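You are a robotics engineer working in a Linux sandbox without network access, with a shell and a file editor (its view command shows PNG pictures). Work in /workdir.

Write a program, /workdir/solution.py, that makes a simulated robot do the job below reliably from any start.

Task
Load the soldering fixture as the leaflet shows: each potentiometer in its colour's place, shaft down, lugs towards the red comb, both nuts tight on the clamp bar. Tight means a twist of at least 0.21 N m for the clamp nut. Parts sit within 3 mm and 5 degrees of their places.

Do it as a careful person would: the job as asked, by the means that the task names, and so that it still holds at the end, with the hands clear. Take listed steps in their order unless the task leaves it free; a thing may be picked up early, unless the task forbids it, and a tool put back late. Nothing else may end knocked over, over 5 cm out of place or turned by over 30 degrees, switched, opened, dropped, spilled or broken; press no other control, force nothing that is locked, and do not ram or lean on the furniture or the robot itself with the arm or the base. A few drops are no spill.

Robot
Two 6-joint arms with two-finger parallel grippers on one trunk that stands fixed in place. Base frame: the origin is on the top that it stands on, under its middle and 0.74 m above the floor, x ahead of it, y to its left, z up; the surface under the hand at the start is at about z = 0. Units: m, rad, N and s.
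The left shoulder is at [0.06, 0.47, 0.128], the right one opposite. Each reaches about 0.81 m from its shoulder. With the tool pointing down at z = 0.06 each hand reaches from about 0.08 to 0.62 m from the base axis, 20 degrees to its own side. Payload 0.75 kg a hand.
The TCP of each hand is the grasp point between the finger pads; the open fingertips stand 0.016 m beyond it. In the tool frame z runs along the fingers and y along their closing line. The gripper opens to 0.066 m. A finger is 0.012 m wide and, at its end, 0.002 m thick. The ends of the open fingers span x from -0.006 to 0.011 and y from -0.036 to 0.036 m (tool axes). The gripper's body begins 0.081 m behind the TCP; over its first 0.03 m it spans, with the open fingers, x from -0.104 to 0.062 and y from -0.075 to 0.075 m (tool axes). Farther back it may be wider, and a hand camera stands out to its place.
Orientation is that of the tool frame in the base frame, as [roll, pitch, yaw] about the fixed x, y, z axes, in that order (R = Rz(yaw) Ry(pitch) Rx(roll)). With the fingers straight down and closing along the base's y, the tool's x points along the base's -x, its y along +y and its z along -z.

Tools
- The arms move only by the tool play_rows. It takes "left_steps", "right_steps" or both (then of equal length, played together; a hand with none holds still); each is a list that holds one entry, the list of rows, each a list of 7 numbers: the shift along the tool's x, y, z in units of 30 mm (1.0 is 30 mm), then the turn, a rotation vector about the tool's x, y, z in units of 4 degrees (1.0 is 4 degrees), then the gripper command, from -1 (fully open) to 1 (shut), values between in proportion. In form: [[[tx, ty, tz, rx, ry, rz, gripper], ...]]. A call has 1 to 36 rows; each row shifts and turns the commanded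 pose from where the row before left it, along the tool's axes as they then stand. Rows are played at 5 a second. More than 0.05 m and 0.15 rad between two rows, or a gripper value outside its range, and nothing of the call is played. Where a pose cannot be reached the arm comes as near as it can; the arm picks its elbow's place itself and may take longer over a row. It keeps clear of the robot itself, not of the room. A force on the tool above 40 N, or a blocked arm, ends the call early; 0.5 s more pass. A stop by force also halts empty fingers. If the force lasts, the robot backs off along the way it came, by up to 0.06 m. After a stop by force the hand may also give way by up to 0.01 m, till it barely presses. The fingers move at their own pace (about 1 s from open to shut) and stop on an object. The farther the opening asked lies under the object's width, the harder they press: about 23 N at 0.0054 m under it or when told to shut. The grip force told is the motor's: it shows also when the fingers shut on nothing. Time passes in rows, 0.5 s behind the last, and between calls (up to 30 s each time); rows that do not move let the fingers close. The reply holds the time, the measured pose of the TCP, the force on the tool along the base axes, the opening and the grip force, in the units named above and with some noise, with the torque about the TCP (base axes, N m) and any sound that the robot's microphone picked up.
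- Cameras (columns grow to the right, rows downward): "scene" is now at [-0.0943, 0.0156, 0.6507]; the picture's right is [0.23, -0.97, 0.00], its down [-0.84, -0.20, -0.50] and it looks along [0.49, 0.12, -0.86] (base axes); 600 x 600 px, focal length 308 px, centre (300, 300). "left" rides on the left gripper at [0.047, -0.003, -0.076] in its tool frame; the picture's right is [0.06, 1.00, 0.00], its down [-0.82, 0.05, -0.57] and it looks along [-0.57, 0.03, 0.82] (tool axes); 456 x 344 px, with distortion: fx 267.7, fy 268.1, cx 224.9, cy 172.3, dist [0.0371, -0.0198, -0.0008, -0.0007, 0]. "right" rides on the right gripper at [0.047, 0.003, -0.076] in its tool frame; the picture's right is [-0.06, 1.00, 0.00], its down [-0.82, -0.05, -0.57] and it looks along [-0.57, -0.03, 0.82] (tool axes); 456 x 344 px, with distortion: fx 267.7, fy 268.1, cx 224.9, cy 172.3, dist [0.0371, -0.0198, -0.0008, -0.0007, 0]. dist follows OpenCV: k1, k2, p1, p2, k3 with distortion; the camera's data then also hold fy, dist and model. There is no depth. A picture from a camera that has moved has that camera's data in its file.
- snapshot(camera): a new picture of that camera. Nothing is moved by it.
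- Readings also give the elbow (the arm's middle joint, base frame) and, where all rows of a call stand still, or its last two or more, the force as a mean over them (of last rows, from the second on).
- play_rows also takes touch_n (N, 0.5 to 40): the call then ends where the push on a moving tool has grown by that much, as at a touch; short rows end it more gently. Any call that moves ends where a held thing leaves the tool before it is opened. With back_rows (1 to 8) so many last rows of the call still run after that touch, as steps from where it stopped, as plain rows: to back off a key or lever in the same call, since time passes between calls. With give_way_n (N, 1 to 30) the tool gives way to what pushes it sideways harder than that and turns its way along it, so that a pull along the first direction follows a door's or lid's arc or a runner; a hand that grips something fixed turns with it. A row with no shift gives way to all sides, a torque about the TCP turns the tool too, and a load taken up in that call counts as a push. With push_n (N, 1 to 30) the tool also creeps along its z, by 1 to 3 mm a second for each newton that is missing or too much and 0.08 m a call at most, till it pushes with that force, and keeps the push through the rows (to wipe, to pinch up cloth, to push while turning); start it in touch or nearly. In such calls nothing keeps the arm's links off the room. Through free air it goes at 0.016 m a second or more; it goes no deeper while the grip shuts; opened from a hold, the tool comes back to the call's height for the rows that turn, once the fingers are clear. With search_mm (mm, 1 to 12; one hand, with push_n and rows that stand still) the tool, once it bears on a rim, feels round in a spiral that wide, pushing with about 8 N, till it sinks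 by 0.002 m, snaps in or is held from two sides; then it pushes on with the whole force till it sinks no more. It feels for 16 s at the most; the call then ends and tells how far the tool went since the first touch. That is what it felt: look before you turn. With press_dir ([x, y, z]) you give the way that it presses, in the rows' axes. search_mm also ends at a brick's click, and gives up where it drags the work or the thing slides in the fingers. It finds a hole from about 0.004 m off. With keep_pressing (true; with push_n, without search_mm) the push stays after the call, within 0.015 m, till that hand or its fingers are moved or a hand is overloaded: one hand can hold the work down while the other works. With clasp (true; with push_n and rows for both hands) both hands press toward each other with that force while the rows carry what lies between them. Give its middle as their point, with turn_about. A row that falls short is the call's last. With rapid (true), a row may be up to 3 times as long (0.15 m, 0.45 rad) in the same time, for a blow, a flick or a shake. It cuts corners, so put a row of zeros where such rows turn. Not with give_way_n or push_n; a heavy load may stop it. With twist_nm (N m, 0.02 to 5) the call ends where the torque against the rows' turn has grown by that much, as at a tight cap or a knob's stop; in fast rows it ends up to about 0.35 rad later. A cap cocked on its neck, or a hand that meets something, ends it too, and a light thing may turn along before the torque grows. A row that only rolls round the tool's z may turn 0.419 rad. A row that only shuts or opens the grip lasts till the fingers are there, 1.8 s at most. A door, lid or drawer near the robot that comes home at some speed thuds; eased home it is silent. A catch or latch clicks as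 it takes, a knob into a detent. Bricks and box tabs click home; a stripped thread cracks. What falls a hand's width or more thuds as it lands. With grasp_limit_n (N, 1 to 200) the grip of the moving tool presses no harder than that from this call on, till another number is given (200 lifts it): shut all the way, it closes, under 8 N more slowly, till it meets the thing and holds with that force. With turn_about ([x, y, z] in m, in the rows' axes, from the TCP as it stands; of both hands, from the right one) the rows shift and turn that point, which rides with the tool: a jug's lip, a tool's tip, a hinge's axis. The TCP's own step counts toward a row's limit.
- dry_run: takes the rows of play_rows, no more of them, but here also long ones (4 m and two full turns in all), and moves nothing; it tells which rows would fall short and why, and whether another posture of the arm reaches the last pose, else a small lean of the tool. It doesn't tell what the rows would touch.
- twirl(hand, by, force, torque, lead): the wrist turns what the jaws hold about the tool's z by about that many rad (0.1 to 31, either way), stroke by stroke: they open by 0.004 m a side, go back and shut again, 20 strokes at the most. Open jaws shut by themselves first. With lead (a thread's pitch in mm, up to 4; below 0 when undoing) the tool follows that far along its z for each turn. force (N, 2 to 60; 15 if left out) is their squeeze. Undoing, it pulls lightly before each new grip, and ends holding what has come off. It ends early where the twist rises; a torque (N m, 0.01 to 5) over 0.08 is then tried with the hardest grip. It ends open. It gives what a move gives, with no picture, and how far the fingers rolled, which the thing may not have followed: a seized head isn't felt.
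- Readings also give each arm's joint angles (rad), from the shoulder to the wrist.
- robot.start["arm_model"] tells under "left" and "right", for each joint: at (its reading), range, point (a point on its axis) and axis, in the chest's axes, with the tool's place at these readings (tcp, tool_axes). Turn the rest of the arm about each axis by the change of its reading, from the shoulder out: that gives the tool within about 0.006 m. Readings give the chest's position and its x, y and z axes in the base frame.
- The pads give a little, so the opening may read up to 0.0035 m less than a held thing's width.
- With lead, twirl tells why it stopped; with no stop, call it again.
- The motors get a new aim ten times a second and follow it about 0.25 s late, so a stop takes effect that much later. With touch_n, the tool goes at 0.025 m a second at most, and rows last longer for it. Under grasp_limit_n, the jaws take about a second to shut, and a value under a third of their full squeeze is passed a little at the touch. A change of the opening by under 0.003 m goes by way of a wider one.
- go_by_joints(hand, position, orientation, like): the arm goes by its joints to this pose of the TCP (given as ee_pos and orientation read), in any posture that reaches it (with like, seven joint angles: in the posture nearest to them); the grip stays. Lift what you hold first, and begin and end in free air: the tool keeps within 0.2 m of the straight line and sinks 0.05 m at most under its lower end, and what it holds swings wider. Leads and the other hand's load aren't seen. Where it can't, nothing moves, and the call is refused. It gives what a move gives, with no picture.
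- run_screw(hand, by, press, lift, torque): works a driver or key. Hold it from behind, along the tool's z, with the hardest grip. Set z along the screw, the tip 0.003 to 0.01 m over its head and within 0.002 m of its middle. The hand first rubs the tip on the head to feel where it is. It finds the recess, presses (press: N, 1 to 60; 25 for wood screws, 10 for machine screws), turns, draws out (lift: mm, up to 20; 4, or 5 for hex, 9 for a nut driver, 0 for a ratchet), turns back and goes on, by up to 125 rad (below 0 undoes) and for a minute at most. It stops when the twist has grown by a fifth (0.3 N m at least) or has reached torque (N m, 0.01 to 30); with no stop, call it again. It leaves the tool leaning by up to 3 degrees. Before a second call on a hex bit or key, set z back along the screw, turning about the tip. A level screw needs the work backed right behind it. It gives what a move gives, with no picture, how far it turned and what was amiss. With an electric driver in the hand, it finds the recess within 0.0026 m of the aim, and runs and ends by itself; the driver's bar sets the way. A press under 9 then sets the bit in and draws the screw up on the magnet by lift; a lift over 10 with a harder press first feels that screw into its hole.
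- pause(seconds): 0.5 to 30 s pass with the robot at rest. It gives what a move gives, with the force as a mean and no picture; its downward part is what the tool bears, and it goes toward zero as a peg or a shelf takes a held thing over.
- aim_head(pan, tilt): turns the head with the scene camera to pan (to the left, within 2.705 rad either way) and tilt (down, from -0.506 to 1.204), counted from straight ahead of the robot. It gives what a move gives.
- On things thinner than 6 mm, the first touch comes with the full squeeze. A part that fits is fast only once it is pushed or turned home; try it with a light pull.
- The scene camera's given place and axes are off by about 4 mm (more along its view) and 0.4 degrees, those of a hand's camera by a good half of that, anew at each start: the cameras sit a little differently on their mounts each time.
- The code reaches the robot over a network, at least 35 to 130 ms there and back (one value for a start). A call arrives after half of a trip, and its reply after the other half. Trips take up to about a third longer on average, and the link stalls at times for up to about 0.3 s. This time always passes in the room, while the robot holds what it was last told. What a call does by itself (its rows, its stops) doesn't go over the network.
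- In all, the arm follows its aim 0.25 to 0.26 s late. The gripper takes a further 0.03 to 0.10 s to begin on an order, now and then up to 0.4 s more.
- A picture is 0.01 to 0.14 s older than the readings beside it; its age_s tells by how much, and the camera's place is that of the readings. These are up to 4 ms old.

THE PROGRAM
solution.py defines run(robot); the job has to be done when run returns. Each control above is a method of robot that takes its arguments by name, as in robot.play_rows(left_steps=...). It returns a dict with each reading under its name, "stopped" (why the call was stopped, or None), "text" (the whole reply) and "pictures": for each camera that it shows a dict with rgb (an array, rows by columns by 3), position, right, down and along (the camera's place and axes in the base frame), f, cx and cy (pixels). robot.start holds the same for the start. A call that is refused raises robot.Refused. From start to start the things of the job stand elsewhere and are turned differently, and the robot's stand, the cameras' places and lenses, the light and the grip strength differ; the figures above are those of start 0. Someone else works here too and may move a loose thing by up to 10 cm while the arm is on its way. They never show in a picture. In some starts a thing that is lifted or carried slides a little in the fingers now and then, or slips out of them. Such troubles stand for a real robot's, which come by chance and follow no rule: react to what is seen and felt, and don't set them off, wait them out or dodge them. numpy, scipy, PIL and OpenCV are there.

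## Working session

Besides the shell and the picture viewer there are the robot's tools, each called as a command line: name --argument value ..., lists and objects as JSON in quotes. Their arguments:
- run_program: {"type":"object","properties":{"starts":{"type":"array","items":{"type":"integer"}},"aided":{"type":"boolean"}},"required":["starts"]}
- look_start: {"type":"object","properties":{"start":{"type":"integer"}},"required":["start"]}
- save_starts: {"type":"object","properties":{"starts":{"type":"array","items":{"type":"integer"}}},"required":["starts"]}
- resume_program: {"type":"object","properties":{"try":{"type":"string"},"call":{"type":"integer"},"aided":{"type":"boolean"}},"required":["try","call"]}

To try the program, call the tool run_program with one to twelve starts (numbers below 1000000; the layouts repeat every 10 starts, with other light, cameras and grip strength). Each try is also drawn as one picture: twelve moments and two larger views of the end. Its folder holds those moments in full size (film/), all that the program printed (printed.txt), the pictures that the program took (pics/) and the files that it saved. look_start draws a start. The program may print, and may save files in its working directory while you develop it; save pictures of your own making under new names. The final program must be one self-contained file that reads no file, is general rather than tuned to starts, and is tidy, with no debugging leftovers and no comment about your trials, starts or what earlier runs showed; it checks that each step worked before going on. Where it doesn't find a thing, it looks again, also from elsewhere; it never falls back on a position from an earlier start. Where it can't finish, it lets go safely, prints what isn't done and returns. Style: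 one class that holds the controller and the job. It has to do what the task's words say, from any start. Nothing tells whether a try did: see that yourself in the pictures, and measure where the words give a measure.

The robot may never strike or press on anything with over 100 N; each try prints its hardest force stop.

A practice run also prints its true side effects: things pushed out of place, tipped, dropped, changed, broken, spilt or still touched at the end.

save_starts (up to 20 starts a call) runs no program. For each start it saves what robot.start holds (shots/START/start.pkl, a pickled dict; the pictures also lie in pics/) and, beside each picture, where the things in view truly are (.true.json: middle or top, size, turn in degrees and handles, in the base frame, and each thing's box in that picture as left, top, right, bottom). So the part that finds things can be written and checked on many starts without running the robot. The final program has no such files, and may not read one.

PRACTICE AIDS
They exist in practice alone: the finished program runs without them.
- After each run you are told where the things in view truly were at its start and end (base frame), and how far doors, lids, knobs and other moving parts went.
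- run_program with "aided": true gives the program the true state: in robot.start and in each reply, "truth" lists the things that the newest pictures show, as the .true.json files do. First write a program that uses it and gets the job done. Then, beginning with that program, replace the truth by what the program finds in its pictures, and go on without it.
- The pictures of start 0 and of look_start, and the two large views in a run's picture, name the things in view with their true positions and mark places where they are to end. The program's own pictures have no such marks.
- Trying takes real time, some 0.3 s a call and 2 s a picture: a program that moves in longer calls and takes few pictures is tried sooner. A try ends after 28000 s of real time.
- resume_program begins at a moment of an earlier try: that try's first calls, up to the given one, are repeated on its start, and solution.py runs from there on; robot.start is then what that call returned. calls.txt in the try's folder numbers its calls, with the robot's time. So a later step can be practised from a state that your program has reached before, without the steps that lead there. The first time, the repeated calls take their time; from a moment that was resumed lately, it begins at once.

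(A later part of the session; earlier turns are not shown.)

```bash
cd /workdir && cat src/50_handle.py
```

```text
    # ------------------------------------------------------------------ choosing how to move a part

    @staticmethod
    def other(hand):
        return "right" if hand == "left" else "left"

    def wide(self, name):
        """The opening with which the fingers pass a part's sides."""
        return (WIDTH[self.things[name].kind] + 11) * MM

    def strain(self, hand, tool, opening, room, rise=0.028):
        """The cost of coming down to a tool pose with the fingers this far open; infinite if that cannot be done."""
        least, gaps = np.array([5, 1, 2] if len(self.setbacks) < 2 else [0, -2, 1]) * MM, np.inf
        if lean_of(tool) > 56 * DEG or abs(tool[2, 1]) > 0.6:
            return np.inf
        for height in (0, rise):
            q = self.reach(hand, shift(z=height) @ tool)
            if q is None or np.any((gaps := np.minimum(gaps, self.gaps(hand, q, room, opening))) <= least):
                return np.inf
        tight, stretched = np.maximum(1 - gaps / (0.018, 0.005, 0.003), 0) @ (4, 5, 2), max(0.9 - q[2], 0) * 5
        return (lean_of(tool) / 0.4) ** 2 + tight + stretched + 0.1 * abs(q[5]) + self.whim(tool)

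    def holds(self, hand, name, pose, among, room, rise=0.028):
        """The cost of each grasp with which a hand can come down on a part at this pose."""
        ways = grasps(self.things[name].kind)
        costs = {k: self.strain(hand, pose @ ways[k].pose, self.wide(name), room, rise) + ways[k].cost for k in among}
        return {k: cost for k, cost in costs.items() if cost < np.inf}

    def pull(self, hand, name, room):
        """The shortest free way over the table that brings a part to where this arm can lift it, or None."""
        pose, body = self.pose(name), self.shapes[self.things[name].kind]
        if name != "nest" or self.radius(hand, pose) < LIFTING_REACH:
            return np.zeros(3)
        least = min(distance(pose, body, room[1]) - MM, 0.012)
        for length, angle in product(np.arange(0.02, 0.21, 0.02), np.arange(0, 360, 15) * DEG):
            way = length * np.array([np.cos(angle), np.sin(angle), 0])
            if self.radius(hand, shift(*way) @ pose) < LIFTING_REACH - 0.01 and all(
                    distance(shift(*share * way) @ pose, body, room[1]) > least for share in np.arange(1, 0, -0.008 / length)):
                return way
        return None

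    def takes(self, name, rooms):
        """For each hand the cost of each grasp that takes a part up; none for a hand that has farther to pull it."""
        among = range(len(grasps(self.things[name].kind)))
        found = {hand: self.holds(hand, name, self.pose(name), among, rooms[hand]) for hand in SIDE}
        ways = {hand: self.pull(hand, name, rooms[hand]) for hand in SIDE if found[hand]}
        lengths = {hand: np.linalg.norm(way) for hand, way in ways.items() if way is not None}
        return {hand: found[hand] if lengths.get(hand) == min(lengths.values(), default=0) else {} for hand in SIDE}

    def elbow_room(self, skip, height):
        """A function that tells how far points on the table are from all that stands higher than this."""
        cell, corner, free = 4 * MM, np.array([-0.3, -0.6]), np.ones((320, 300), np.uint8)
        for pose, body in self.bodies([*SIDE, *skip]) + self.scenery():
            for corners in (apply(pose, box(*spans.T)) for spans in body.boxes):
                if corners[:, 2].min() < 0.05 and corners[:, 2].max() > height:
                    cv2.fillConvexPoly(free, cv2.convexHull(np.int32((corners[:, :2] - corner) / cell)), 0)
        gaps = cv2.distanceTransform(free, cv2.DIST_L2, 5).T * cell
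        return lambda points: gaps[tuple(np.int32((points[..., :2] - corner) / cell).T)].T

    def spots(self, name, hand, skip=()):
        """Free poses on the table that this hand and the left one reach, the better ones first."""
        kind, room = self.things[name].kind, self.elbow_room([name, *skip], 0)
        places = np.array([(x, y, 0) for x, y in product(np.arange(0.05, 0.55, 0.012), np.arange(-0.25, 0.5, 0.012))])
        places = places[self.on_bench(places, 40)]
        radii = np.array([np.linalg.norm((places - self.arms[each].shoulder)[:, :2], axis=1) for each in ("left", hand)])
        strain = np.maximum(np.abs(radii - 0.42) - 0.11, 0).sum(axis=0) / 0.03
        if kind not in BARS:
            strain += np.maximum(0.15 - self.elbow_room([name], 0.07)(places), 0) / 0.03
            strain += (hand == "left") * np.maximum(0.2 - places[:, 1], 0) / 0.06
        if kind == "nest":
            spare = np.minimum(LIFTING_REACH - radii[0], LOWERING_REACH - radii[1])
            strain = np.where(spare > 0, np.maximum(0.05 - spare, 0) / 0.015, np.inf)
        turns, options = [np.eye(4)], []
        if kind in COLOURS:
            toppling = [spin(x=-115 * DEG)] * int(self.pose(name)[2, 2] < -0.5)
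            turns = [turn @ shift(*-BODY) for turn in pot_rests()[:-1] + toppling]
        rests = [shift(z=-self.lowest(kind, turn)) @ turn for turn in turns]
        for rest, yaw in product(rests, np.arange(0, 360, 10 if kind in BARS else 45) * DEG):
            outline = apply(spin(z=yaw) @ rest, self.shapes[kind].cloud[::5])
            gap = room(places[:, None] + outline).min(axis=1)
            cost = np.where(gap > 0.012, strain + np.maximum((0.03 if kind in BARS else 0.06) - gap, 0) / 0.01, np.inf)
            cost += self.random.random(len(cost))
            options += [(cost[k], shift(*places[k]) @ spin(z=yaw) @ rest) for k in np.argsort(cost)[:3] if cost[k] < np.inf]
        return [pose for _, pose in sorted(options, key=lambda option: option[0])]

    def plan(self, name, step, skip=()):
        """The next move of a part, or None: hand, grasp, and its seat or a spot on the table from which it gets on."""
        kind = self.things[name].kind
        ways = grasps(kind)
        rooms = {hand: self.room(hand, [name, *SIDE, *skip]) for hand in SIDE}
        takes = self.takes(name, rooms)
        steep = [k for k, way in enumerate(ways) if lean_of(way.pose) < step.lean * DEG + 0.01 and not way.cornerwise]
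        seats = [(2 * cost + self.awkwardness(step, seat @ ways[k].pose), k, seat) for seat in step.seats
                 for k, cost in self.holds("left", name, self.pose(step.base) @ seat, steep, rooms["left"], step.rise + 0.012).items()]
        direct = [(cost + takes["left"][k], k, seat) for cost, k, seat in seats if k in takes["left"]]
        if direct:
            _, k, seat = min(direct, key=lambda option: option[0])
            return SimpleNamespace(hand="left", grasp=ways[k], seat=seat, spot=None)
        stages = [{k: cost for cost, k, _ in sorted(seats, key=lambda option: -option[0])}]
        if kind in COLOURS:
            best = min((lean_of(ways[k].pose) for k in (*takes["left"], *takes["right"])), default=0)
            stages += [{k: 0 for k, way in enumerate(ways) if lean_of(way.pose) < best - gain * DEG} for gain in (55, 15, -180)]
        return next(filter(None, (self.stopover(name, takes, wanted, rooms, skip) for wanted in stages if seats)), None)

    def blocker(self, name, step):
        """A loose part that leaves no way for this one, or None."""
        ends = np.array([self.pose(name), self.pose(step.base) @ step.seats[0]])[:, :3, 3]
        skip = sorted(set(self.loose(*WIDTH)) - {name}, key=lambda each: np.linalg.norm(ends - self.pose(each)[:3, 3], axis=1).min())
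        if not self.plan(name, step, skip):
            return None
        return next((other for count, other in enumerate(skip, 1) if self.plan(name, step, skip[:count])), None)

    def stopover(self, name, takes, wanted, rooms, skip=()):
        """The best move of a part to a spot on the table, or None."""
        options = [option for hand in SIDE if takes[hand]
                   for option in islice(self.stopovers(name, hand, takes[hand], wanted, rooms, skip), 10)]
        if not options:
            return None
        _, hand, k, spot = min(options, key=lambda option: option[0])
        return SimpleNamespace(hand=hand, grasp=grasps(self.things[name].kind)[k], seat=None, spot=spot)

    def stopovers(self, name, hand, takes, wanted, rooms, skip):
        """Spots where a hand can leave a part so that the left one gets a wanted grasp: cost, hand, grasp, spot."""
        ways = grasps(self.things[name].kind)
        for rank, spot in enumerate(self.spots(name, hand, skip)):
            onward = [k for k in wanted if lean_of(spot @ ways[k].pose) < 56 * DEG]
            if onward and (puts := self.holds(hand, name, spot, takes, rooms[hand])):
                if again := self.holds("left", name, spot, onward, rooms["left"]):
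                    k = min(puts, key=lambda k: puts[k] + takes[k])
                    later = min(again[j] + wanted[j] for j in again) - 1.5 * np.log(len(again))
                    yield puts[k] + takes[k] + later + 0.03 * rank, hand, k, spot

    @staticmethod
    def awkwardness(step, tool):
        """The camera best looks to the left: the other hand watches a bar's right end, and a nut gets a whole stroke."""
        return 4 * (1 - tool[0, 0]) if step.kind == "nut" else 2.0 * (step.kind in BARS and tool[0, 0] < 0)

    # ------------------------------------------------------------------ taking and leaving a part

    def confirm(self, hand, name):
        """Checks from just above that a part still lies where it was, and refines that."""
        kind = self.things[name].kind
        self.loosen(name, in_units([0.4, 0.4, 0.2, 0.2, 0.2, 0.3]))
        views = [self.view(camera) for camera in ([hand, "scene"] if kind in BARS else [hand])]
        if self.look(views, name).get(name, 0) < 0.62:
            self.things[name].examined = False
            raise RuntimeError(f"the {kind} part has been moved")

    def shut_on(self, hand, kind, cornerwise=False):
        self.grip(hand, 0)
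        if not -4.5 < self.arms[hand].opening / MM - WIDTH[kind] < (7 if cornerwise else 1.5):
            raise RuntimeError(f"the fingers did not shut on the {kind} part")

    def pick(self, hand, name, grasp):
        """Takes a part and lifts it a little."""
        kind, hover = self.things[name].kind, shift(z=0.028)
        self.park(self.other(hand))
        self.travel(hand, hover @ self.pose(name) @ grasp.pose, self.wide(name))
        self.confirm(hand, name)
        key, pose = inverse(grasp.pose) @ grasp.pinch, self.pose(name)
        if (way := self.pull(hand, name, self.room(hand, [name]))) is None:
            raise RuntimeError(f"the {kind} part lies too far out")
        if np.linalg.norm((pose @ grasp.pinch - self.tool(hand) @ key)[:2, 3]) > 2.5 * MM:
            self.line(hand, shift(z=0.024) @ pose @ grasp.pose)
        self.line(hand, shift(z=1 * MM) @ pose @ grasp.pose)
        if (self.tool(hand) @ key - pose @ grasp.pinch)[2, 3] > 5 * MM:
            raise RuntimeError(f"the fingers met something above the {kind} part")
        if self.settle(hand, key, pose @ grasp.pinch, [0.5, 0.35, 0.5, 0.7, 0.7, 0.7]) > 4.5 * MM:
            raise RuntimeError(f"the fingers did not get round the {kind} part")
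        self.shut_on(hand, kind, grasp.cornerwise)
        pinch = inverse(self.tool(hand)) @ pose @ grasp.pinch
        squared = frame(pinch[:3, 3] * (1, 0, 1), (0, turn_of(pinch)[1], 0))
        self.put(name, kind, squared @ inverse(grasp.pinch), [0] * 6, hand)
        self.things[name].pinch = grasp.pinch
        self.loosen(name, in_units([0.7, 0.25, 0.5, 0.3, 0.8, 0.3]), grasp.pinch)
        if way.any():
            self.line(hand, shift(*way) @ self.tool(hand), 0.006, touching=True)
        self.line(hand, hover @ self.tool(hand))

    def carrying(self, name, pose):
        """The tool pose at which a held part has this pose."""
        return pose @ inverse(self.local_pose(name))

    def check_load(self, name, cameras, swing=0.5):
        """Measures a held part, which may have slid or swung (degrees) in the fingers, and the things about it."""
        thing, views, held = self.things[name], [self.view(camera) for camera in cameras], self.local_pose(name)
        self.loosen(name, in_units([2 if thing.kind in BARS else 0.25, 0.05, 0.25, 0.05, swing, 0.05]), thing.pinch)
        match = self.look(views, name).get(name, 0)
        change = twist_of(inverse(held @ thing.pinch) @ self.local_pose(name) @ thing.pinch) / in_units([1.2] * 3 + [2.5] * 3)
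        if match < 0.75 or (thing.kind in COLOURS and np.abs(change).max() > 1):
            before = self.belief()
            self.loosen(name, in_units([5, 0.3, 4, 0.5, 6, 0.5]), thing.pinch)
            if (wider := self.fit(views, [name], [name]).get(name, 0)) < match + (0.08 if match < 0.75 else -0.02):
                self.come_back(before)
            if max(match, wider) < self.MATCH:
                raise RuntimeError(f"the {thing.kind} part has shifted in the fingers")

    def release(self, name, pose, spread):
        """Lets go of a part that rests at this pose and lifts the hand off it."""
        hand, kind = self.things[name].hand, self.things[name].kind
        self.grip(hand, self.wide(name))
        self.put(name, kind, pose, spread)
        self.things[name].examined = True
        self.line(hand, shift(z=0.028) @ self.tool(hand))

    def lower(self, name, pose):
        """Sets a held part down on what bears it at this pose. Returns how far above that it stays."""
        hand = self.things[name].hand
        for beyond in (1.2, 3, 5):
            self.line(hand, self.carrying(name, shift(z=-beyond * MM) @ pose), 0.005, touching=True)
            height = (self.pose(name) - pose)[2, 3]
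            if height < 0.6 * MM or self.arms[hand].push > self.TOUCH:
                break
        return height

    def put_down(self, name, spot):
        """Sets a held part on the table."""
        hand, kind = self.things[name].hand, self.things[name].kind
        self.travel(hand, self.carrying(name, shift(z=0.03) @ spot))
        self.check_load(name, [hand, "scene"] if kind in BARS else [hand])
        self.line(hand, self.carrying(name, shift(z=5 * MM) @ spot))
        self.settle(hand, self.local_pose(name), shift(z=4 * MM) @ spot, [3, 3, 2, 0.7, 0.7, 0.7])
        if self.lower(name, spot) > 4 * MM:
            raise RuntimeError(f"the {kind} part met something on its way down")
        self.release(name, shift(*(self.pose(name) - spot)[:2, 3]) @ spot, [1.5, 1.5, 0.2, 0.2, 0.2, 1])
        self.things[name].examined = False

    def move_aside(self, name):
        """Takes a loose part that is in the way to a free spot."""
        if name in self.unexamined():
            self.examine(name)
        rooms = {hand: self.room(hand, [name, *SIDE]) for hand in SIDE}
        any_way = dict.fromkeys(range(len(grasps(self.things[name].kind))), 0)
        if not (move := self.stopover(name, self.takes(name, rooms), any_way, rooms)):
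            return self.grab(name)
        self.pick(move.hand, name, move.grasp)
        self.put_down(name, move.spot)

    def grab(self, name):
        """Sets aside a potentiometer that no exact grasp reaches, taken in any way that the fingers get round it."""
        kind, pose, options = self.things[name].kind, self.pose(name), []
        if kind not in COLOURS:
            raise RuntimeError(f"no hand can move the {kind} part")
        for hand, (middle, opening) in product(SIDE, ((BODY, 0.028), (BODY, 0.04), ((0, -0.005, 0.018), 0.05))):
            room, place = self.room(hand, SIDE), (*apply(pose, middle)[:2], apply(pose, BODY)[2] + 2.5 * MM)
            for heading, lean, tilt in product(range(0, 360, 15), range(-50, 51, 10), range(-30, 31, 15)):
                tool = tool_down(place, heading * DEG, lean * DEG) @ spin(x=tilt * DEG) @ shift(-2.6 * MM, 0, -12.5 * MM)
                options.append((self.strain(hand, tool, opening, room) + 100 * opening + abs(tilt) / 10, hand, tool, opening))
        cost, hand, tool, opening = min(options, key=lambda option: option[0])
        if cost == np.inf:
            raise RuntimeError(f"no hand can get at a {kind} potentiometer")
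        self.park(self.other(hand))
        self.travel(hand, shift(z=0.028) @ tool, opening)
        self.line(hand, tool, 0.008)
        self.settle(hand, np.eye(4), tool, [1, 1, 0.7, 2, 2, 2])
        self.grip(hand, 0)
        self.put(name, kind, inverse(self.tool(hand)) @ pose, [0] * 6, hand)
        self.recover()

    def set_aside(self, name):
        """Gets rid of a held part whose pose in the fingers is in doubt: feels it down onto a free spot, else where it is."""
        hand, kind = self.things[name].hand, self.things[name].kind
        self.lift(hand, max((0.1 if name in BARS else 0.078) - self.pose(name)[2, 3], 5 * MM))
        room, opening = self.room(hand), self.wide(name)

        def clear(tool):
            joints = [self.reach(hand, shift(z=height) @ tool) for height in (0, 0.03)]
            return all(q is not None and np.all(self.gaps(hand, q, room, opening) > (0.01, 0.005, 0.001)) for q in joints)

        tools = sorted((self.carrying(name, spot) for spot in self.spots(name, hand)), key=lambda tool: lean_of(tool) > 45 * DEG)
        for tool in islice(filter(clear, tools), 3):
            with suppress(RuntimeError):
                self.travel(hand, shift(z=0.03) @ tool)
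                break
        start = self.tool(hand)
        for depth in np.arange(0.004, self.lowest(kind, self.pose(name)) + 0.004, 0.004):
            if self.arms[hand].push < self.TOUCH:
                self.line(hand, shift(z=-depth) @ start, 0.005, touching=True)
        self.grip(hand, opening)
        self.forget(name)

    # ------------------------------------------------------------------ fitting a part

    def insert(self, name, step, seat):
        """Brings a held part over its pins or hole, dips it till it goes in and, but for a nut, lowers it to its seat."""
        cameras, tolerance = ["left"], [0.3, 0.3, 1.2, 0.7, 0.7, 0.7]

        def at(height, aside=(0, 0)):
            return shift(*aside, step.rise + height * MM) @ self.pose(step.base) @ seat

        self.travel("left", self.carrying(name, at(14)))
        if step.kind in BARS:
            cameras, tolerance = ["left", "right", "scene"], [0.3, 0.3, 1.2, 0.6, 0.25, 0.12]
            end = apply(at(0), (STUD_X * MM * seat[0, 0], 0, 0))
            self.face("right", end, 0.17, range(30, 151, 15), (30, 20, 40, 50), [name, "plate", "nest", "comb"])
        self.check_load(name, cameras)
        for attempt in range(9):
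            aside = attempt // 3 * 0.8 * MM * np.array([np.cos(2.4 * attempt), np.sin(2.4 * attempt)])
            self.line("left", self.carrying(name, at(5, aside)), 0.005)
            self.check_load(name, cameras, swing=2.5 if attempt else 0.5)
            self.settle("left", self.local_pose(name), at(2.5, aside), tolerance)
            dip = 4 if step.kind == "nut" else 6 if step.kind in BARS else 5
            self.line("left", self.carrying(name, at(-dip, aside)), 0.003, touching=True)
            if self.went_in(name, at(0), cameras) and (step.kind == "nut" or self.lower(name, self.pose(step.base) @ seat) < 6 * MM):
                return
            self.line("left", self.carrying(name, at(10)), 0.005, touching=True)
        raise RuntimeError(f"{step.label} did not go in")

    def went_in(self, name, entry, cameras):
        """Whether a dipped part has entered: a nut its thread, a potentiometer its hole, a bar both its pins."""
        miss = (self.pose(name) - entry)[:3, 3] / MM
        if self.things[name].kind == "nut":
            return np.hypot(*miss[:2]) < 1.6 and self.catch_thread()
        if name in BARS and miss[2] < -2.6:
            self.check_load(name, cameras, swing=1.5)
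            return apply(inverse(entry) @ self.pose(name), np.outer(ENDS, (STUD_X, 0, 0)) * MM)[:, 2].max() < -2.2 * MM
        return miss[2] < -2.6 and self.arms["left"].push < 1.2 * self.TOUCH

    def sits(self, step):
        """Whether a step's part is where it belongs, as far as is known."""
        error = twist_of(inverse(self.pose(step.base) @ step.seat) @ self.pose(step.part))
        return np.all(np.abs(error) < in_units([2, 2, 2.2, 4, 4, 4.3]))

    def seat(self, name, step, seat):
        """Lets go of a part on its seat and checks how it sits."""
        spread = [0.5, 0.5, 1, 1.5, 1.5, 2] if step.kind in COLOURS else [0.4, 0.4, 0.3, 0.5, 0.1, 0.2]
        self.release(name, self.pose(step.base) @ seat, spread)
        step.part, step.seat = name, seat
        if self.look([self.view("left")], name).get(name, 0) < self.MATCH or not self.sits(step):
            step.part = None
            raise RuntimeError(f"{step.label} does not sit right")
        self.things[name].seated = True

    # ------------------------------------------------------------------ the nuts

    def catch_thread(self):
        """Gives a nut that is pressed on its stud a first stroke, and tries it with a light pull."""
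        before = self.arms["left"].aim[5]
        self.roll("left", self.STROKE / 2)
        pressed = self.tool("left")
        self.line("left", shift(z=4.5 * MM) @ pressed, 0.003, touching=True)
        caught = (self.tool("left") - pressed)[2, 3] < 2 * MM
        if not caught:
            self.lift("left", 4 * MM)
            self.roll("left", before)
        return caught

    def note_nut(self, name, step, height):
        """Notes a nut as standing on its stud, this far above the clamp bar."""
        step.part, step.seat = name, step.seats[0]
        self.put(name, "nut", self.pose(step.base) @ step.seat @ shift(z=height), [0.4, 0.4, 1, 0.3, 0.3, 0.05])
        self.things[name].seated = True

    def start_nut(self, name, step):
        """Notes a nut as having had its first stroke."""
        step.turned = self.STROKE
        self.note_nut(name, step, step.rise - 0.002)

    def drop_nut(self, step):
        """Notes that a nut is not on its stud after all."""
        self.forget(step.part)
        step.part = None
        for each in self.todo:
            each.done &= each is not step and each.kind != "twist"

    def nut_height(self, step):
        return (inverse(self.pose(step.base) @ step.seat) @ self.pose(step.part))[2, 3]

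    def round_nut(self, step, above=0.0, heading=None):
        """The tool pose with the fingers round a nut on its stud, by default rolled as they are."""
        x, y = -self.tool("left")[:2, 0]
        centre = apply(self.pose(step.base) @ step.seat, (0, 0, self.nut_height(step) + 0.021 + above))
        return tool_down(centre, np.arctan2(y, x) if heading is None else heading)

    def visit_nut(self, step):
        """Brings the open fingers over a nut on its stud and checks that the camera sees it there."""
        self.park("right")
        self.travel("left", self.round_nut(step, 0.028, -90 * DEG), self.wide(step.part))
        self.note_nut(step.part, step, self.nut_height(step))
        if self.look([self.view("left")], step.part).get(step.part, 0) < self.MATCH:
            self.drop_nut(step)
            raise RuntimeError(f"{step.label} is not on its stud")

    def grip_nut(self, step):
        """Rolls the open fingers back for a stroke, well above the clamp bar, and shuts them on the nut."""
        self.line("left", self.round_nut(step, 0.006))
        self.roll("left", -self.STROKE / 2)
        self.line("left", self.round_nut(step, 0.001), 0.005)
        if self.settle("left", np.eye(4), self.round_nut(step), [0.7, 0.7, 1.2, 1, 1, 10]) > 4 * MM:
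            raise RuntimeError(f"the fingers did not get round {step.label}")
        self.shut_on("left", "nut")

    def run_down(self, step):
        """Spins a nut down, stroke by stroke, till it is a turn or two above the clamp bar."""
        while step.turned < 2 * np.pi * (step.rise - 0.0026) / PITCH:
            self.grip_nut(step)
            step.turned += self.STROKE
            self.roll("left", self.STROKE / 2)
            self.grip("left", self.wide(step.part))
            self.note_nut(step.part, step, self.nut_height(step) - PITCH * self.STROKE / (2 * np.pi))
        self.lift("left", 0.028)

    def feel_stroke(self):
        """Turns a gripped nut in small steps. True once the wrist feels it tight, or the fingers give way to it."""
        arm = self.arms["left"]
        narrowest = arm.opening
        for angle in np.arange(arm.aim[5] + 0.22, self.STROKE / 2, 0.22):
            self.roll("left", angle)
            narrowest = min(narrowest, arm.opening)
            if arm.twist > (self.TORQUE if arm.opening > narrowest + 0.2 * MM else 1.45 * self.TORQUE):
                return True
            if narrowest < (WIDTH["nut"] - 3.6) * MM:
                break
        return False

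    def tighten(self, step):
        """Turns a nut that has been run down till it is tight on the clamp bar."""
        self.visit_nut(step)
        self.note_nut(step.part, step, 0)
        for _ in range(7):
            self.grip_nut(step)
            tight = self.feel_stroke()
            self.grip("left", self.wide(step.part))
            if tight:
                return self.lift("left", 0.028)
        raise RuntimeError(f"{step.label} does not get tight")
```

```bash
cd /workdir && awk '/CHECKPOINT advance 9 378|CHECKPOINT advance [0-9]+ 378/{f=1} f' runs/026_start38/printed.txt | cut -c1-260 | head -120
```

```text
[378 616s] CHECKPOINT advance 10 378
[378 616s]   route left 0.018000000000000002 2 [292.3  227.12 115.04] [-0.8   0.02  1.92  0.    1.21  0.25] 0.0
[379 619s]   glide l 8  dq [-3.42  3.17 -1.25 -2.2  -5.5  -0.56] miss mm [-0.14 -2.16 -0.75] F [3.2, -2.9, 1.0]
[380 621s]   grip left 0.066 0.066 0.0
[381 621s]   fit 128 ['left'] {'plate': 0.99, 'clamp': 1.0, 'comb': 0.98, 'nest': 0.83, 'green 1': 1.0, 'green 2': 0.9, 'green 3': 0.88, 'green 4': 0.92, 'blue 5': 1.0, 'blue 6': 0.92, 'blue 7': 0.89, 'blue 8': 0.94} dl 0.04 0.12 0.31 0.10 0.04 0.00
[381 621s]   route left 0.018000000000000002 2 [291.41 132.12 115.04] [-0.96  0.25  1.62  0.    1.28  0.1 ] 0.0
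[382 624s]   glide l 5  dq [ 4.24 -6.81  8.41  1.4   0.09 -0.33] miss mm [0.32 3.11 0.43] F [-2.8, 4.2, -0.7]
[383 624s]   fit 129 ['left'] {'plate': 0.99, 'clamp': 0.98, 'comb': 1.0, 'nest': 0.89, 'green 1': 0.94, 'green 2': 1.0, 'blue 5': 0.98, 'blue 6': 0.95, 'blue 7': 1.0, 'blue 8': 0.9} dl 0.19 0.06 0.11 0.02 0.01 0.00
[383 624s]   route left 0.018000000000000002 2 [290.52  37.12 115.03] [-1.07  0.52  1.19  0.    1.44 -0.01] 0.0
[384 626s]   glide l 6  dq [-1.65 -2.78  4.72  0.16 -3.49 -7.2 ] miss mm [-0.89 -0.02 -0.02] F [-2.5, 5.1, -1.1]
[385 626s]   fit 130 ['left'] {'plate': 0.99, 'clamp': 1.0, 'comb': 0.71, 'nest': 0.79, 'green 2': 0.99, 'blue 5': 0.89, 'blue 6': 1.0} dl 0.35 0.09 0.22 0.07 -0.06 0.05
[385 626s] SITS green 4 True 0.66 -0.33 0.43 -0.98 -0.14 -0.30
[385 626s] SITS green 3 True 0.51 -0.81 0.04 -1.19 -0.08 -0.34
[385 626s] SITS green 1 True -0.31 -0.16 0.04 0.07 0.75 -0.05
[385 626s] SITS green 2 True 0.01 -0.25 0.23 -0.02 0.92 -0.30
[385 626s] SITS blue 7 True 0.32 0.10 0.01 -0.54 0.33 -0.34
[385 626s] SITS blue 8 True -0.60 -0.29 0.13 -0.58 0.66 -0.68
[385 626s] SITS blue 6 True 0.40 -0.28 0.05 -0.38 0.37 -0.55
[385 626s] SITS blue 5 True 0.12 -0.19 0.24 -1.07 0.82 -0.26
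[385 626s] plan clamp 281.58 -170.57 0.14 0.00 -0.06 3.81 right grasp 2.60 0.00 20.00 0.00 180.00 0.00 spot 86.00 -94.00 0.00 0.00 0.00 0.00 1.3
[385 626s]   route left 0.018000000000000002 2 [330. 420. 280.] [-0.19 -0.24  1.65  0.    1.74 -0.18] 0.0
[386 631s]   glide l 13  dq [ 2.23  6.47 -0.37 -3.02 -2.45  8.3 ] miss mm [ 1.52 -0.26 -1.73] F [3.0, -0.5, 1.8]
[387 632s]   grip right 0.025 0.0254 0.1
[387 632s]   route right 0.018000000000000002 2 [ 284.15 -170.4    48.14] [0.88 0.22 1.91 0.06 1.02 0.77] 0.0
[388 636s]   glide r 11  dq [  2.13 -10.48   1.64   2.97   0.6    3.  ] miss mm [-0.97  0.91  3.54] F [-0.1, -0.8, 1.9]
[390 636s]   fit 131 ['right', 'scene'] {'clamp': 1.0, 'plate': 0.98, 'rack': 0.99, 'comb': 0.86, 'nest': 0.46, 'nut 9': 1.0, 'nut 10': 1.0} dr 0.38 0.13 -0.08 -0.01 0.19 -0.05
[391 638s]   glide r 5  dq [-2.77  0.27 -1.97 -5.59 -0.    7.27] miss mm [ 1.96 -0.66  0.38] F [0.5, 0.0, 1.3]
[392 639s]   glide r 1  dq [ 0.56 -1.04  4.   -0.41 -4.88 -1.62] miss mm [-0.39 -0.25 -0.57] F [0.4, 0.9, 2.1]
[392 639s]  settled 0.11 -0.10 0.66 -0.15 0.18 -0.16
[393 640s]   grip right 0 0.0132 28.0
[394 642s]   glide r 5  dq [-0.5   0.71  5.85  0.27 -4.24  2.96] miss mm [-0.71 -1.12 -1.75] F [0.1, 0.1, -3.6]
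[394 642s]   route right 0.018000000000000002 3 [ 87.83 -94.    49.28] [1.44 0.2  1.93 0.06 1.02 1.4 ] 0.5
[395 647s]   glide r 13  dq [ -1.45  -2.11   3.81   3.05  -3.53 -11.07] miss mm [-0.03 -0.5  -0.18] F [0.0, -3.9, -0.7]
[397 647s]   fit 132 ['right', 'scene'] {'clamp': 1.0, 'plate': 0.98, 'rack': 0.99, 'comb': 0.86, 'nest': 0.49, 'nut 9': 1.0, 'nut 10': 1.0} dr 0.00 0.02 0.05 0.00 -0.00 0.02 | in hand -0.99 -0.02 -0.30 -0.00 -0.05 -0.17
[398 649s]   glide r 5  dq [-0.12  1.93 -8.61  2.83  7.53  0.99] miss mm [-0.24  1.6   1.36] F [0.0, 0.3, 1.4]
[399 650s]   glide r 1  dq [-0.84  0.56  1.71  0.56 -3.15  0.01] miss mm [ 0.22 -0.1  -0.62] F [0.0, 1.1, 1.4]
[399 650s]  settled 0.32 -0.11 -0.61 0.05 0.00 -0.12
[400 651s]   glide r 1 touch dq [ 3.94 -1.75 -0.96 -6.28  3.78  1.87] miss mm [-0.5  -0.16  0.87] F [0.7, 0.2, 1.5]
[400 651s]  touched clamp -0.41 -0.20 0.86 -0.10 -0.27 0.34 z -0.3 push 1.5
[400 651s] release clamp 0.00 0.00 -0.34 -0.10 -0.27 0.34
[401 652s]   grip right 0.025 0.0251 0.1
[402 655s]   glide r 5  dq [-1.46 -0.21  4.43  1.64 -3.84 -5.35] miss mm [ 0.18 -0.84 -1.04] F [0.0, -0.4, -3.7]
[402 655s] plan clamp 85.59 -94.20 0.00 0.00 0.00 0.00 left grasp -2.60 0.00 20.00 -180.00 0.00 0.00 seat 0.2
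[402 655s]   route right 0.018000000000000002 3 [ 330. -420.  280.] [ 0.14 -0.22  1.64  0.05  1.74  0.11] 0.4
[403 660s]   glide r 18  dq [-5.07  1.83 -1.36 -1.39  9.99 -2.99] miss mm [-1.23 -1.93 -0.11] F [0.8, 0.6, -2.4]
[404 661s]   grip left 0.025 0.0248 0.0
[404 661s]   route left 0.018000000000000002 3 [ 82.99 -94.2   48.  ] [-1.51  0.89  0.75  0.    1.51  1.64] 0.3
[405 669s]   glide l 30  dq [ 3.36  0.6  -8.36  2.85  2.44 -2.65] miss mm [ 2.56 -1.15  2.16] F [0.0, 7.6, 0.1]
[407 669s]   fit 133 ['left', 'scene'] {'clamp': 0.98, 'plate': 0.96, 'rack': 1.0} dl 0.07 0.22 -0.35 -0.01 0.05 0.01
[408 670s]   glide l 1  dq [-1.71 -9.93 12.68 -2.93 -7.16  1.6 ] miss mm [-1.58  0.55  1.86] F [0.1, -5.9, -0.8]
[409 672s]   glide l 5  dq [-0.54 -3.22  5.66 -1.16 -5.01 -0.94] miss mm [-0.53  0.02  0.16] F [-0.1, -2.2, 1.5]
[410 673s]   glide l 1  dq [ 0.39  2.63 -0.79 -2.67 -0.3  -0.79] miss mm [-0.31  0.01 -1.26] F [0.6, -2.2, 1.6]
[411 674s]   glide l 1  dq [ 0.91  3.67 -2.41  1.1   5.34  0.21] miss mm [ 0.69  0.9  -1.37] F [-1.0, 6.9, -0.4]
[412 675s]   glide l 1  dq [ -0.13   4.94 -13.2    3.81   9.31  -0.1 ] miss mm [ 0.72 -0.79  1.1 ] F [-0.2, 7.6, -0.5]
[413 676s]   glide l 1  dq [ 0.04  7.17 -1.14  0.46 10.43 -1.58] miss mm [-0.03  2.57 -3.71] F [-1.1, 7.1, -0.2]
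[413 676s]  settled 0.01 -2.70 3.69 1.36 -0.13 -0.09
trouble: the fingers did not get round the clamp part
[413 676s] CHECKPOINT recover 413
[415 680s]   route left 0.018000000000000002 2 [330. 420. 280.] [-0.19 -0.24  1.65 -0.    1.73 -0.18] 0.1
[416 687s]   glide l 28  dq [-5.38  5.96  0.94  3.11 -2.89 -2.21] miss mm [ 1.15 -1.16 -1.97] F [4.4, -0.1, 2.5]
[417 687s]   fit 134 ['scene'] {'plate': 0.98, 'rack': 0.99, 'clamp': 0.99, 'comb': 0.86, 'nest': 0.49, 'nut 9': 1.0, 'nut 10': 1.0}
[417 687s]   fit 135 ['scene'] {'clamp': 0.72}
[417 687s] SURVEY {'plate': [290.0, 134.0, 0.0], 'leaflet': [477.0, 132.0, -5.0], 'rack': [282.0, 409.0, 0.0], 'clamp': [166.0, -90.0, 0.0], 'nut 9': [150.0, 301.0, 0.0], 'nut 10': [150.0, 5.0, -0.0]}
[417 687s] CHECKPOINT advance 10 417
[417 687s]   route left 0.018000000000000002 2 [292.28 227.11 115.03] [-0.8   0.02  1.93  0.    1.2   0.26] 0.0
[418 692s]   glide l 11  dq [ 3.73 -6.08  8.68 -5.47 -2.05 -5.35] miss mm [-1.34  1.77 -0.33] F [0.1, -0.2, 1.7]
[419 693s]   grip left 0.066 0.066 0.1
[420 693s]   fit 136 ['left'] {'plate': 1.0, 'clamp': 0.0, 'comb': 1.0, 'nest': 0.87, 'green 1': 1.0, 'green 2': 0.94, 'green 3': 0.9, 'green 4': 0.89, 'blue 5': 0.96, 'blue 6': 0.92, 'blue 7': 0.86, 'blue 8': 0.91} dl 0.16 0.15 -0.20 0.08 0.06 -0.02
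[420 693s]   route left 0.018000000000000002 2 [291.4  132.11 115.03] [-0.96  0.25  1.62  0.    1.27  0.1 ] 0.0
[421 696s]   glide l 5  dq [ 2.89  3.69 -6.65  1.6   2.93  6.26] miss mm [ 1.98 -0.19  0.37] F [-1.8, 3.2, -1.0]
[422 696s]   fit 137 ['left'] {'plate': 1.0, 'clamp': 0.0, 'comb': 0.99, 'nest': 0.88, 'green 1': 0.98, 'green 2': 1.0, 'blue 5': 0.98, 'blue 6': 1.0, 'blue 7': 1.0, 'blue 8': 0.88} dl 0.23 0.04 0.09 0.10 -0.00 0.01
[422 696s]   route left 0.018000000000000002 2 [290.51  37.11 115.02] [-1.07  0.52  1.19  0.    1.44 -0.01] 0.0
[423 698s]   glide l 6  dq [ 1.39 -7.58  4.85  0.2   0.03  1.2 ] miss mm [0.12 1.32 2.33] F [-2.1, 5.3, -1.5]
[424 698s]   fit 138 ['left'] {'plate': 0.99, 'clamp': 0.15, 'comb': 0.81, 'nest': 0.86, 'green 2': 0.99, 'blue 5': 0.87, 'blue 6': 1.0} dl 0.35 -0.00 0.16 0.13 -0.12 0.08
[424 698s] SITS green 4 True 1.46 -0.22 0.88 -0.71 -2.17 -0.91
[424 698s] SITS green 3 True 0.26 -0.70 0.31 -1.00 0.04 -0.89
[424 698s] SITS green 1 True -0.48 -0.31 0.05 -0.31 1.09 -0.21
[424 698s] SITS green 2 True -0.10 -0.44 0.23 -0.50 1.00 -0.28
[424 698s] SITS blue 7 True 0.54 0.11 -0.08 -0.66 -0.03 -0.47
[424 698s] SITS blue 8 True -0.72 -0.35 0.02 -0.84 0.95 -1.06
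[424 698s] SITS blue 6 True 0.30 -0.47 0.18 -0.83 0.33 -0.65
[424 698s] SITS blue 5 True 0.03 -0.25 0.21 -1.27 0.92 -0.51
[424 698s] plan clamp 166.00 -90.48 0.00 0.00 0.00 0.40 left grasp 2.60 0.00 20.00 0.00 180.00 0.00 seat 0.2
[425 700s]   grip left 0.025 0.0254 0.0
[425 700s]   route left 0.018000000000000002 3 [168.6  -90.46  48.  ] [-1.36  0.95  0.64 -0.    1.56 -1.36] 0.3
[426 705s]   glide l 16  dq [ -0.28  12.92 -22.64  -1.05   5.88   4.47] miss mm [ 0.12 -2.43 -0.69] F [-0.9, 5.8, 1.0]
[428 705s]   fit 139 ['left', 'scene'] {'clamp': 0.25, 'nut 10': 0.9, 'plate': 1.0, 'rack': 1.0} dl 0.36 -0.53 0.89 0.05 -0.03 -0.01
trouble: the clamp part has been moved
[428 705s] CHECKPOINT recover 428
[430 709s]   route left 0.018000000000000002 2 [330. 420. 280.] [-0.19 -0.24  1.65  0.    1.74 -0.18] 0.0
[431 714s]   glide l 17  dq [-13.49   1.86  14.62   3.3  -15.27 -15.16] miss mm [ 0.45 -3.32 -4.86] F [3.9, -0.1, 2.5]
[432 714s]   fit 140 ['scene'] {'plate': 0.98, 'rack': 0.99, 'clamp': 0.72, 'comb': 0.86, 'nest': 0.41, 'nut 9': 1.0, 'nut 10': 1.0}
[432 714s]   fit 141 ['scene'] {'clamp': 0.82}
[432 714s] SURVEY {'plate': [290.0, 134.0, 0.0], 'leaflet': [477.0, 132.0, -5.0], 'rack': [282.0, 409.0, 0.0], 'clamp': [120.0, -91.0, 0.0], 'nut 9': [150.0, 301.0, 0.0], 'nut 10': [150.0, 5.0, -0.0]}
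[432 714s] CHECKPOINT advance 10 432
[432 714s]   route left 0.018000000000000002 2 [292.27 227.09 115.02] [-0.8   0.02  1.93  0.    1.2   0.26] 0.0
[433 719s]   glide l 11  dq [ 7.04 -1.8  -4.91 -3.59  3.02  1.92] miss mm [1.91 0.56 2.  ] F [0.5, -0.3, 2.2]
[434 720s]   grip left 0.066 0.0653 0.1
[435 720s]   fit 142 ['left'] {'plate': 1.0, 'comb': 1.0, 'nest': 0.85, 'green 1': 1.0, 'green 2': 0.96, 'green 3': 0.9, 'green 4': 0.95, 'blue 5': 0.98, 'blue 6': 0.94, 'blue 7': 0.92, 'blue 8': 0.91} dl 0.25 0.19 -0.08 0.07 0.08 0.00
[435 720s]   route left 0.018000000000000002 2 [291.39 132.09 115.02] [-0.96  0.25  1.62  0.    1.28  0.1 ] 0.0
[436 722s]   glide l 5  dq [ 1.63 -3.9   4.56  2.6  -1.37 -0.2 ] miss mm [0.4  1.49 0.32] F [-2.7, 3.7, -1.1]
[437 722s]   fit 143 ['left'] {'plate': 0.99, 'comb': 1.0, 'nest': 0.93, 'green 1': 1.0, 'green 2': 1.0, 'blue 5': 1.0, 'blue 6': 0.95, 'blue 7': 1.0, 'blue 8': 0.88} dl -0.04 0.22 0.02 0.04 0.02 0.05
[437 722s]   route left 0.018000000000000002 2 [291.11  37.93 115.01] [-1.07  0.52  1.19  0.    1.43 -0.53] 0.0
[438 725s]   glide l 7  dq [ 3.5   2.2  -5.46 -0.6   7.86  7.54] miss mm [1.29 1.02 0.53] F [-1.7, 5.2, -2.2]
[439 725s]   fit 144 ['left'] {'plate': 1.0, 'clamp': 0.25, 'nest': 0.86, 'green 2': 1.0, 'blue 5': 0.83, 'blue 6': 0.95, 'blue 8': 0.92} dl 0.17 0.22 -0.00 0.20 0.13 0.01
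[439 725s] SITS green 4 False 2.33 -0.05 1.01 -0.40 -3.77 -0.64
[439 725s] SITS green 3 True 0.15 -0.71 0.47 -0.95 0.14 -0.90
[439 725s] SITS green 1 True -0.53 -0.46 0.09 -0.60 1.03 -0.06
[439 725s] SITS green 2 True -0.36 -0.56 0.28 -0.73 1.48 -0.03
[439 725s] SITS blue 7 True 0.61 0.09 -0.07 -0.69 -0.25 -0.46
[439 725s] SITS blue 8 True -0.53 -0.28 0.16 -0.69 0.36 -0.68
[439 725s] SITS blue 6 True 0.12 -0.42 0.19 -0.76 0.51 -0.87
[439 725s] SITS blue 5 True -0.04 -0.22 0.32 -1.21 0.84 -0.50
trouble: the green potentiometer for place 1 does not sit right
[439 725s] CHECKPOINT recover 439
[440 727s]   route left 0.018000000000000002 2 [330. 420. 280.] [-0.19 -0.24  1.65  0.    1.73 -0.18] 0.0
[441 731s]   glide l 13  dq [-12.78   4.5   -1.66   2.39   1.09 -11.24] miss mm [ 0.08 -3.23 -0.78] F [3.6, -1.3, 2.1]
[442 731s]   fit 145 ['scene'] {'plate': 0.98, 'rack': 0.99, 'clamp': 0.82, 'comb': 0.86, 'nest': 0.41, 'nut 9': 1.0, 'nut 10': 1.0}
[442 731s]   fit 146 ['scene'] {'clamp': 0.77}
[442 731s] SURVEY {'plate': [290.0, 134.0, 0.0], 'leaflet': [477.0, 132.0, -5.0], 'rack': [282.0, 409.0, 0.0], 'clamp': [152.0, -91.0, 0.0], 'green 4': [302.0, 242.0, 0.0], 'nut 9': [150.0, 301.0, 0.0], 'nut 10': [150.0, 5.0, -0.0]}
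```

```bash
cd /workdir && python story.py 026_start31 026_start32 026_start33 026_start34 026_start35 026_start36 026_start37 026_start39 026_start40 | grep -v "leaflet \['new" | uniq -c | cut -c1-220
```

```text
      1 == 026_start31
      1     trouble: the clamp part has been moved
      1 [406 660s] clamp [182, 2]->[231, -200]
      1 == 026_start32
      1 [243 444s] green 11 ['new']->[140, 142]  ; green 3 gone [196, 548]
      1 [248 455s] identify green 11 True [146. 146.  32.] tilt 180
      1 [270 507s] identify green 11 True [200. -93.   8.] tilt 90
      1 == 026_start33
      1 == 026_start34
      1     trouble: a potentiometer was not where it had been seen
      1 [84 146s] blue 11 ['new']->[184, 182]  ; blue 8 gone [255, 110]
      1 [167 280s] identify green 3 True [344. 352.  32.] tilt 180
      1 [189 327s] identify green 3 True [ 86. 157.  32.] tilt 180
      1 [210 368s] identify green 3 True [ 64. 179.   8.] tilt 90
      1 [354 611s] identify blue 11 True [193. 189.  32.] tilt 180
      1 [391 688s] identify blue 11 True [195. 212.   8.] tilt 90
      1 [419 745s] identify blue 7 True [338. 353.   8.] tilt 90
      1     trouble: the fingers did not shut on the blue part
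      1 [431 766s] blue 7 [194, 220]->[338, 353]  ; nut 10 [169, 200]->[111, 158]
      1     trouble: the fingers did not shut on the blue part
      1 [445 790s] blue 7 [194, 220]->[337, 354]
      1 [465 827s] identify blue 7 True [495. 496.   8.] tilt 90
      1 == 026_start35
      1 [207 350s] identify blue 11 False [398.  30.   0.] tilt 0
      1     trouble: a potentiometer was not where it had been seen
      1 [211 359s] green 12 ['new']->[104, 119]  ; green 2 gone [352, 304]  ; blue 11 gone [398, 30]
      1 [240 407s] identify green 12 True [111. 124.  32.] tilt 180
      1 [259 446s] identify green 12 True [ 87. 169.  32.] tilt 180
      1 [278 492s] identify green 12 True [ 55. 174.   8.] tilt 90
      1     trouble: the blue part has been moved
      1 [412 720s] blue 14 ['new']->[480, 286]
      1 [417 732s] identify blue 14 True [467. 280.   8.] tilt 90
      1 [438 769s] identify blue 14 True [ 72. 168.   8.] tilt 90
      1 [459 809s] identify blue 14 True [ 83. 169.   8.] tilt 90
      1 [626 1089s] blue 4 gone [482, 362]  ; nut 9 gone [174, 133]
      1 == 026_start36
      1     trouble: the green part has been moved
      1 [168 277s] green 11 ['new']->[462, 367]  ; green 1 gone [452, 311]
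      1 [173 287s] identify green 11 True [477. 385.  33.] tilt 168
      1 [195 332s] identify green 11 True [172.  61.  32.] tilt 180
      1 [219 391s] identify green 11 True [160. -56.   8.] tilt 90
      1     !! play_rows ['t: 545.8', 'heard: thud', 'stopped in row 28 (left hand): the held thing left the tool; the commanded pose is now t
      1     trouble: the left arm stopped: stopped in row 28 (left hand): the held thing left the tool; the commanded pose is now the measured
      1 [310 553s] blue 12 ['new']->[381, 263]  ; blue 6 gone [394, 319]
      1 [337 602s] identify blue 12 True [402. 252.  21.] tilt 91
      1 [357 661s] blue 13 ['new']->[121, 167]  ; blue 12 gone [402, 252]
      1 [389 718s] identify blue 13 True [102. 159.   8.] tilt 90
      1     !! play_rows ['t: 1074.5', 'stopped in row 1 (left hand): the held thing left the tool; the commanded pose is now the measured one
      1     trouble: the left arm stopped: stopped in row 1 (left hand): the held thing left the tool; the commanded pose is now the measured 
      1 [604 1089s] nut 9 gone [435, 88]  ; nut 10 gone [200, 154]
      1 == 026_start37
      1 [225 392s] identify blue 11 False [231. 577.   0.] tilt 0
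      1     trouble: a potentiometer was not where it had been seen
      1 [229 399s] blue 11 gone [231, 577]
      1 == 026_start39
      1 [161 296s] identify blue 11 False [555. 372.   0.] tilt 0
      1     trouble: a potentiometer was not where it had been seen
      1 [165 304s] blue 11 gone [555, 372]
      1 [328 600s] identify blue 12 False [-44.  67.   0.] tilt 0
      1     trouble: a potentiometer was not where it had been seen
      1 [333 614s] blue 12 gone [-44, 67]
      1     trouble: the fingers did not get round the right nut
      1 [659 1111s] nut 9 gone [470, 101]  ; nut 10 gone [453, 320]
      1 == 026_start40
```

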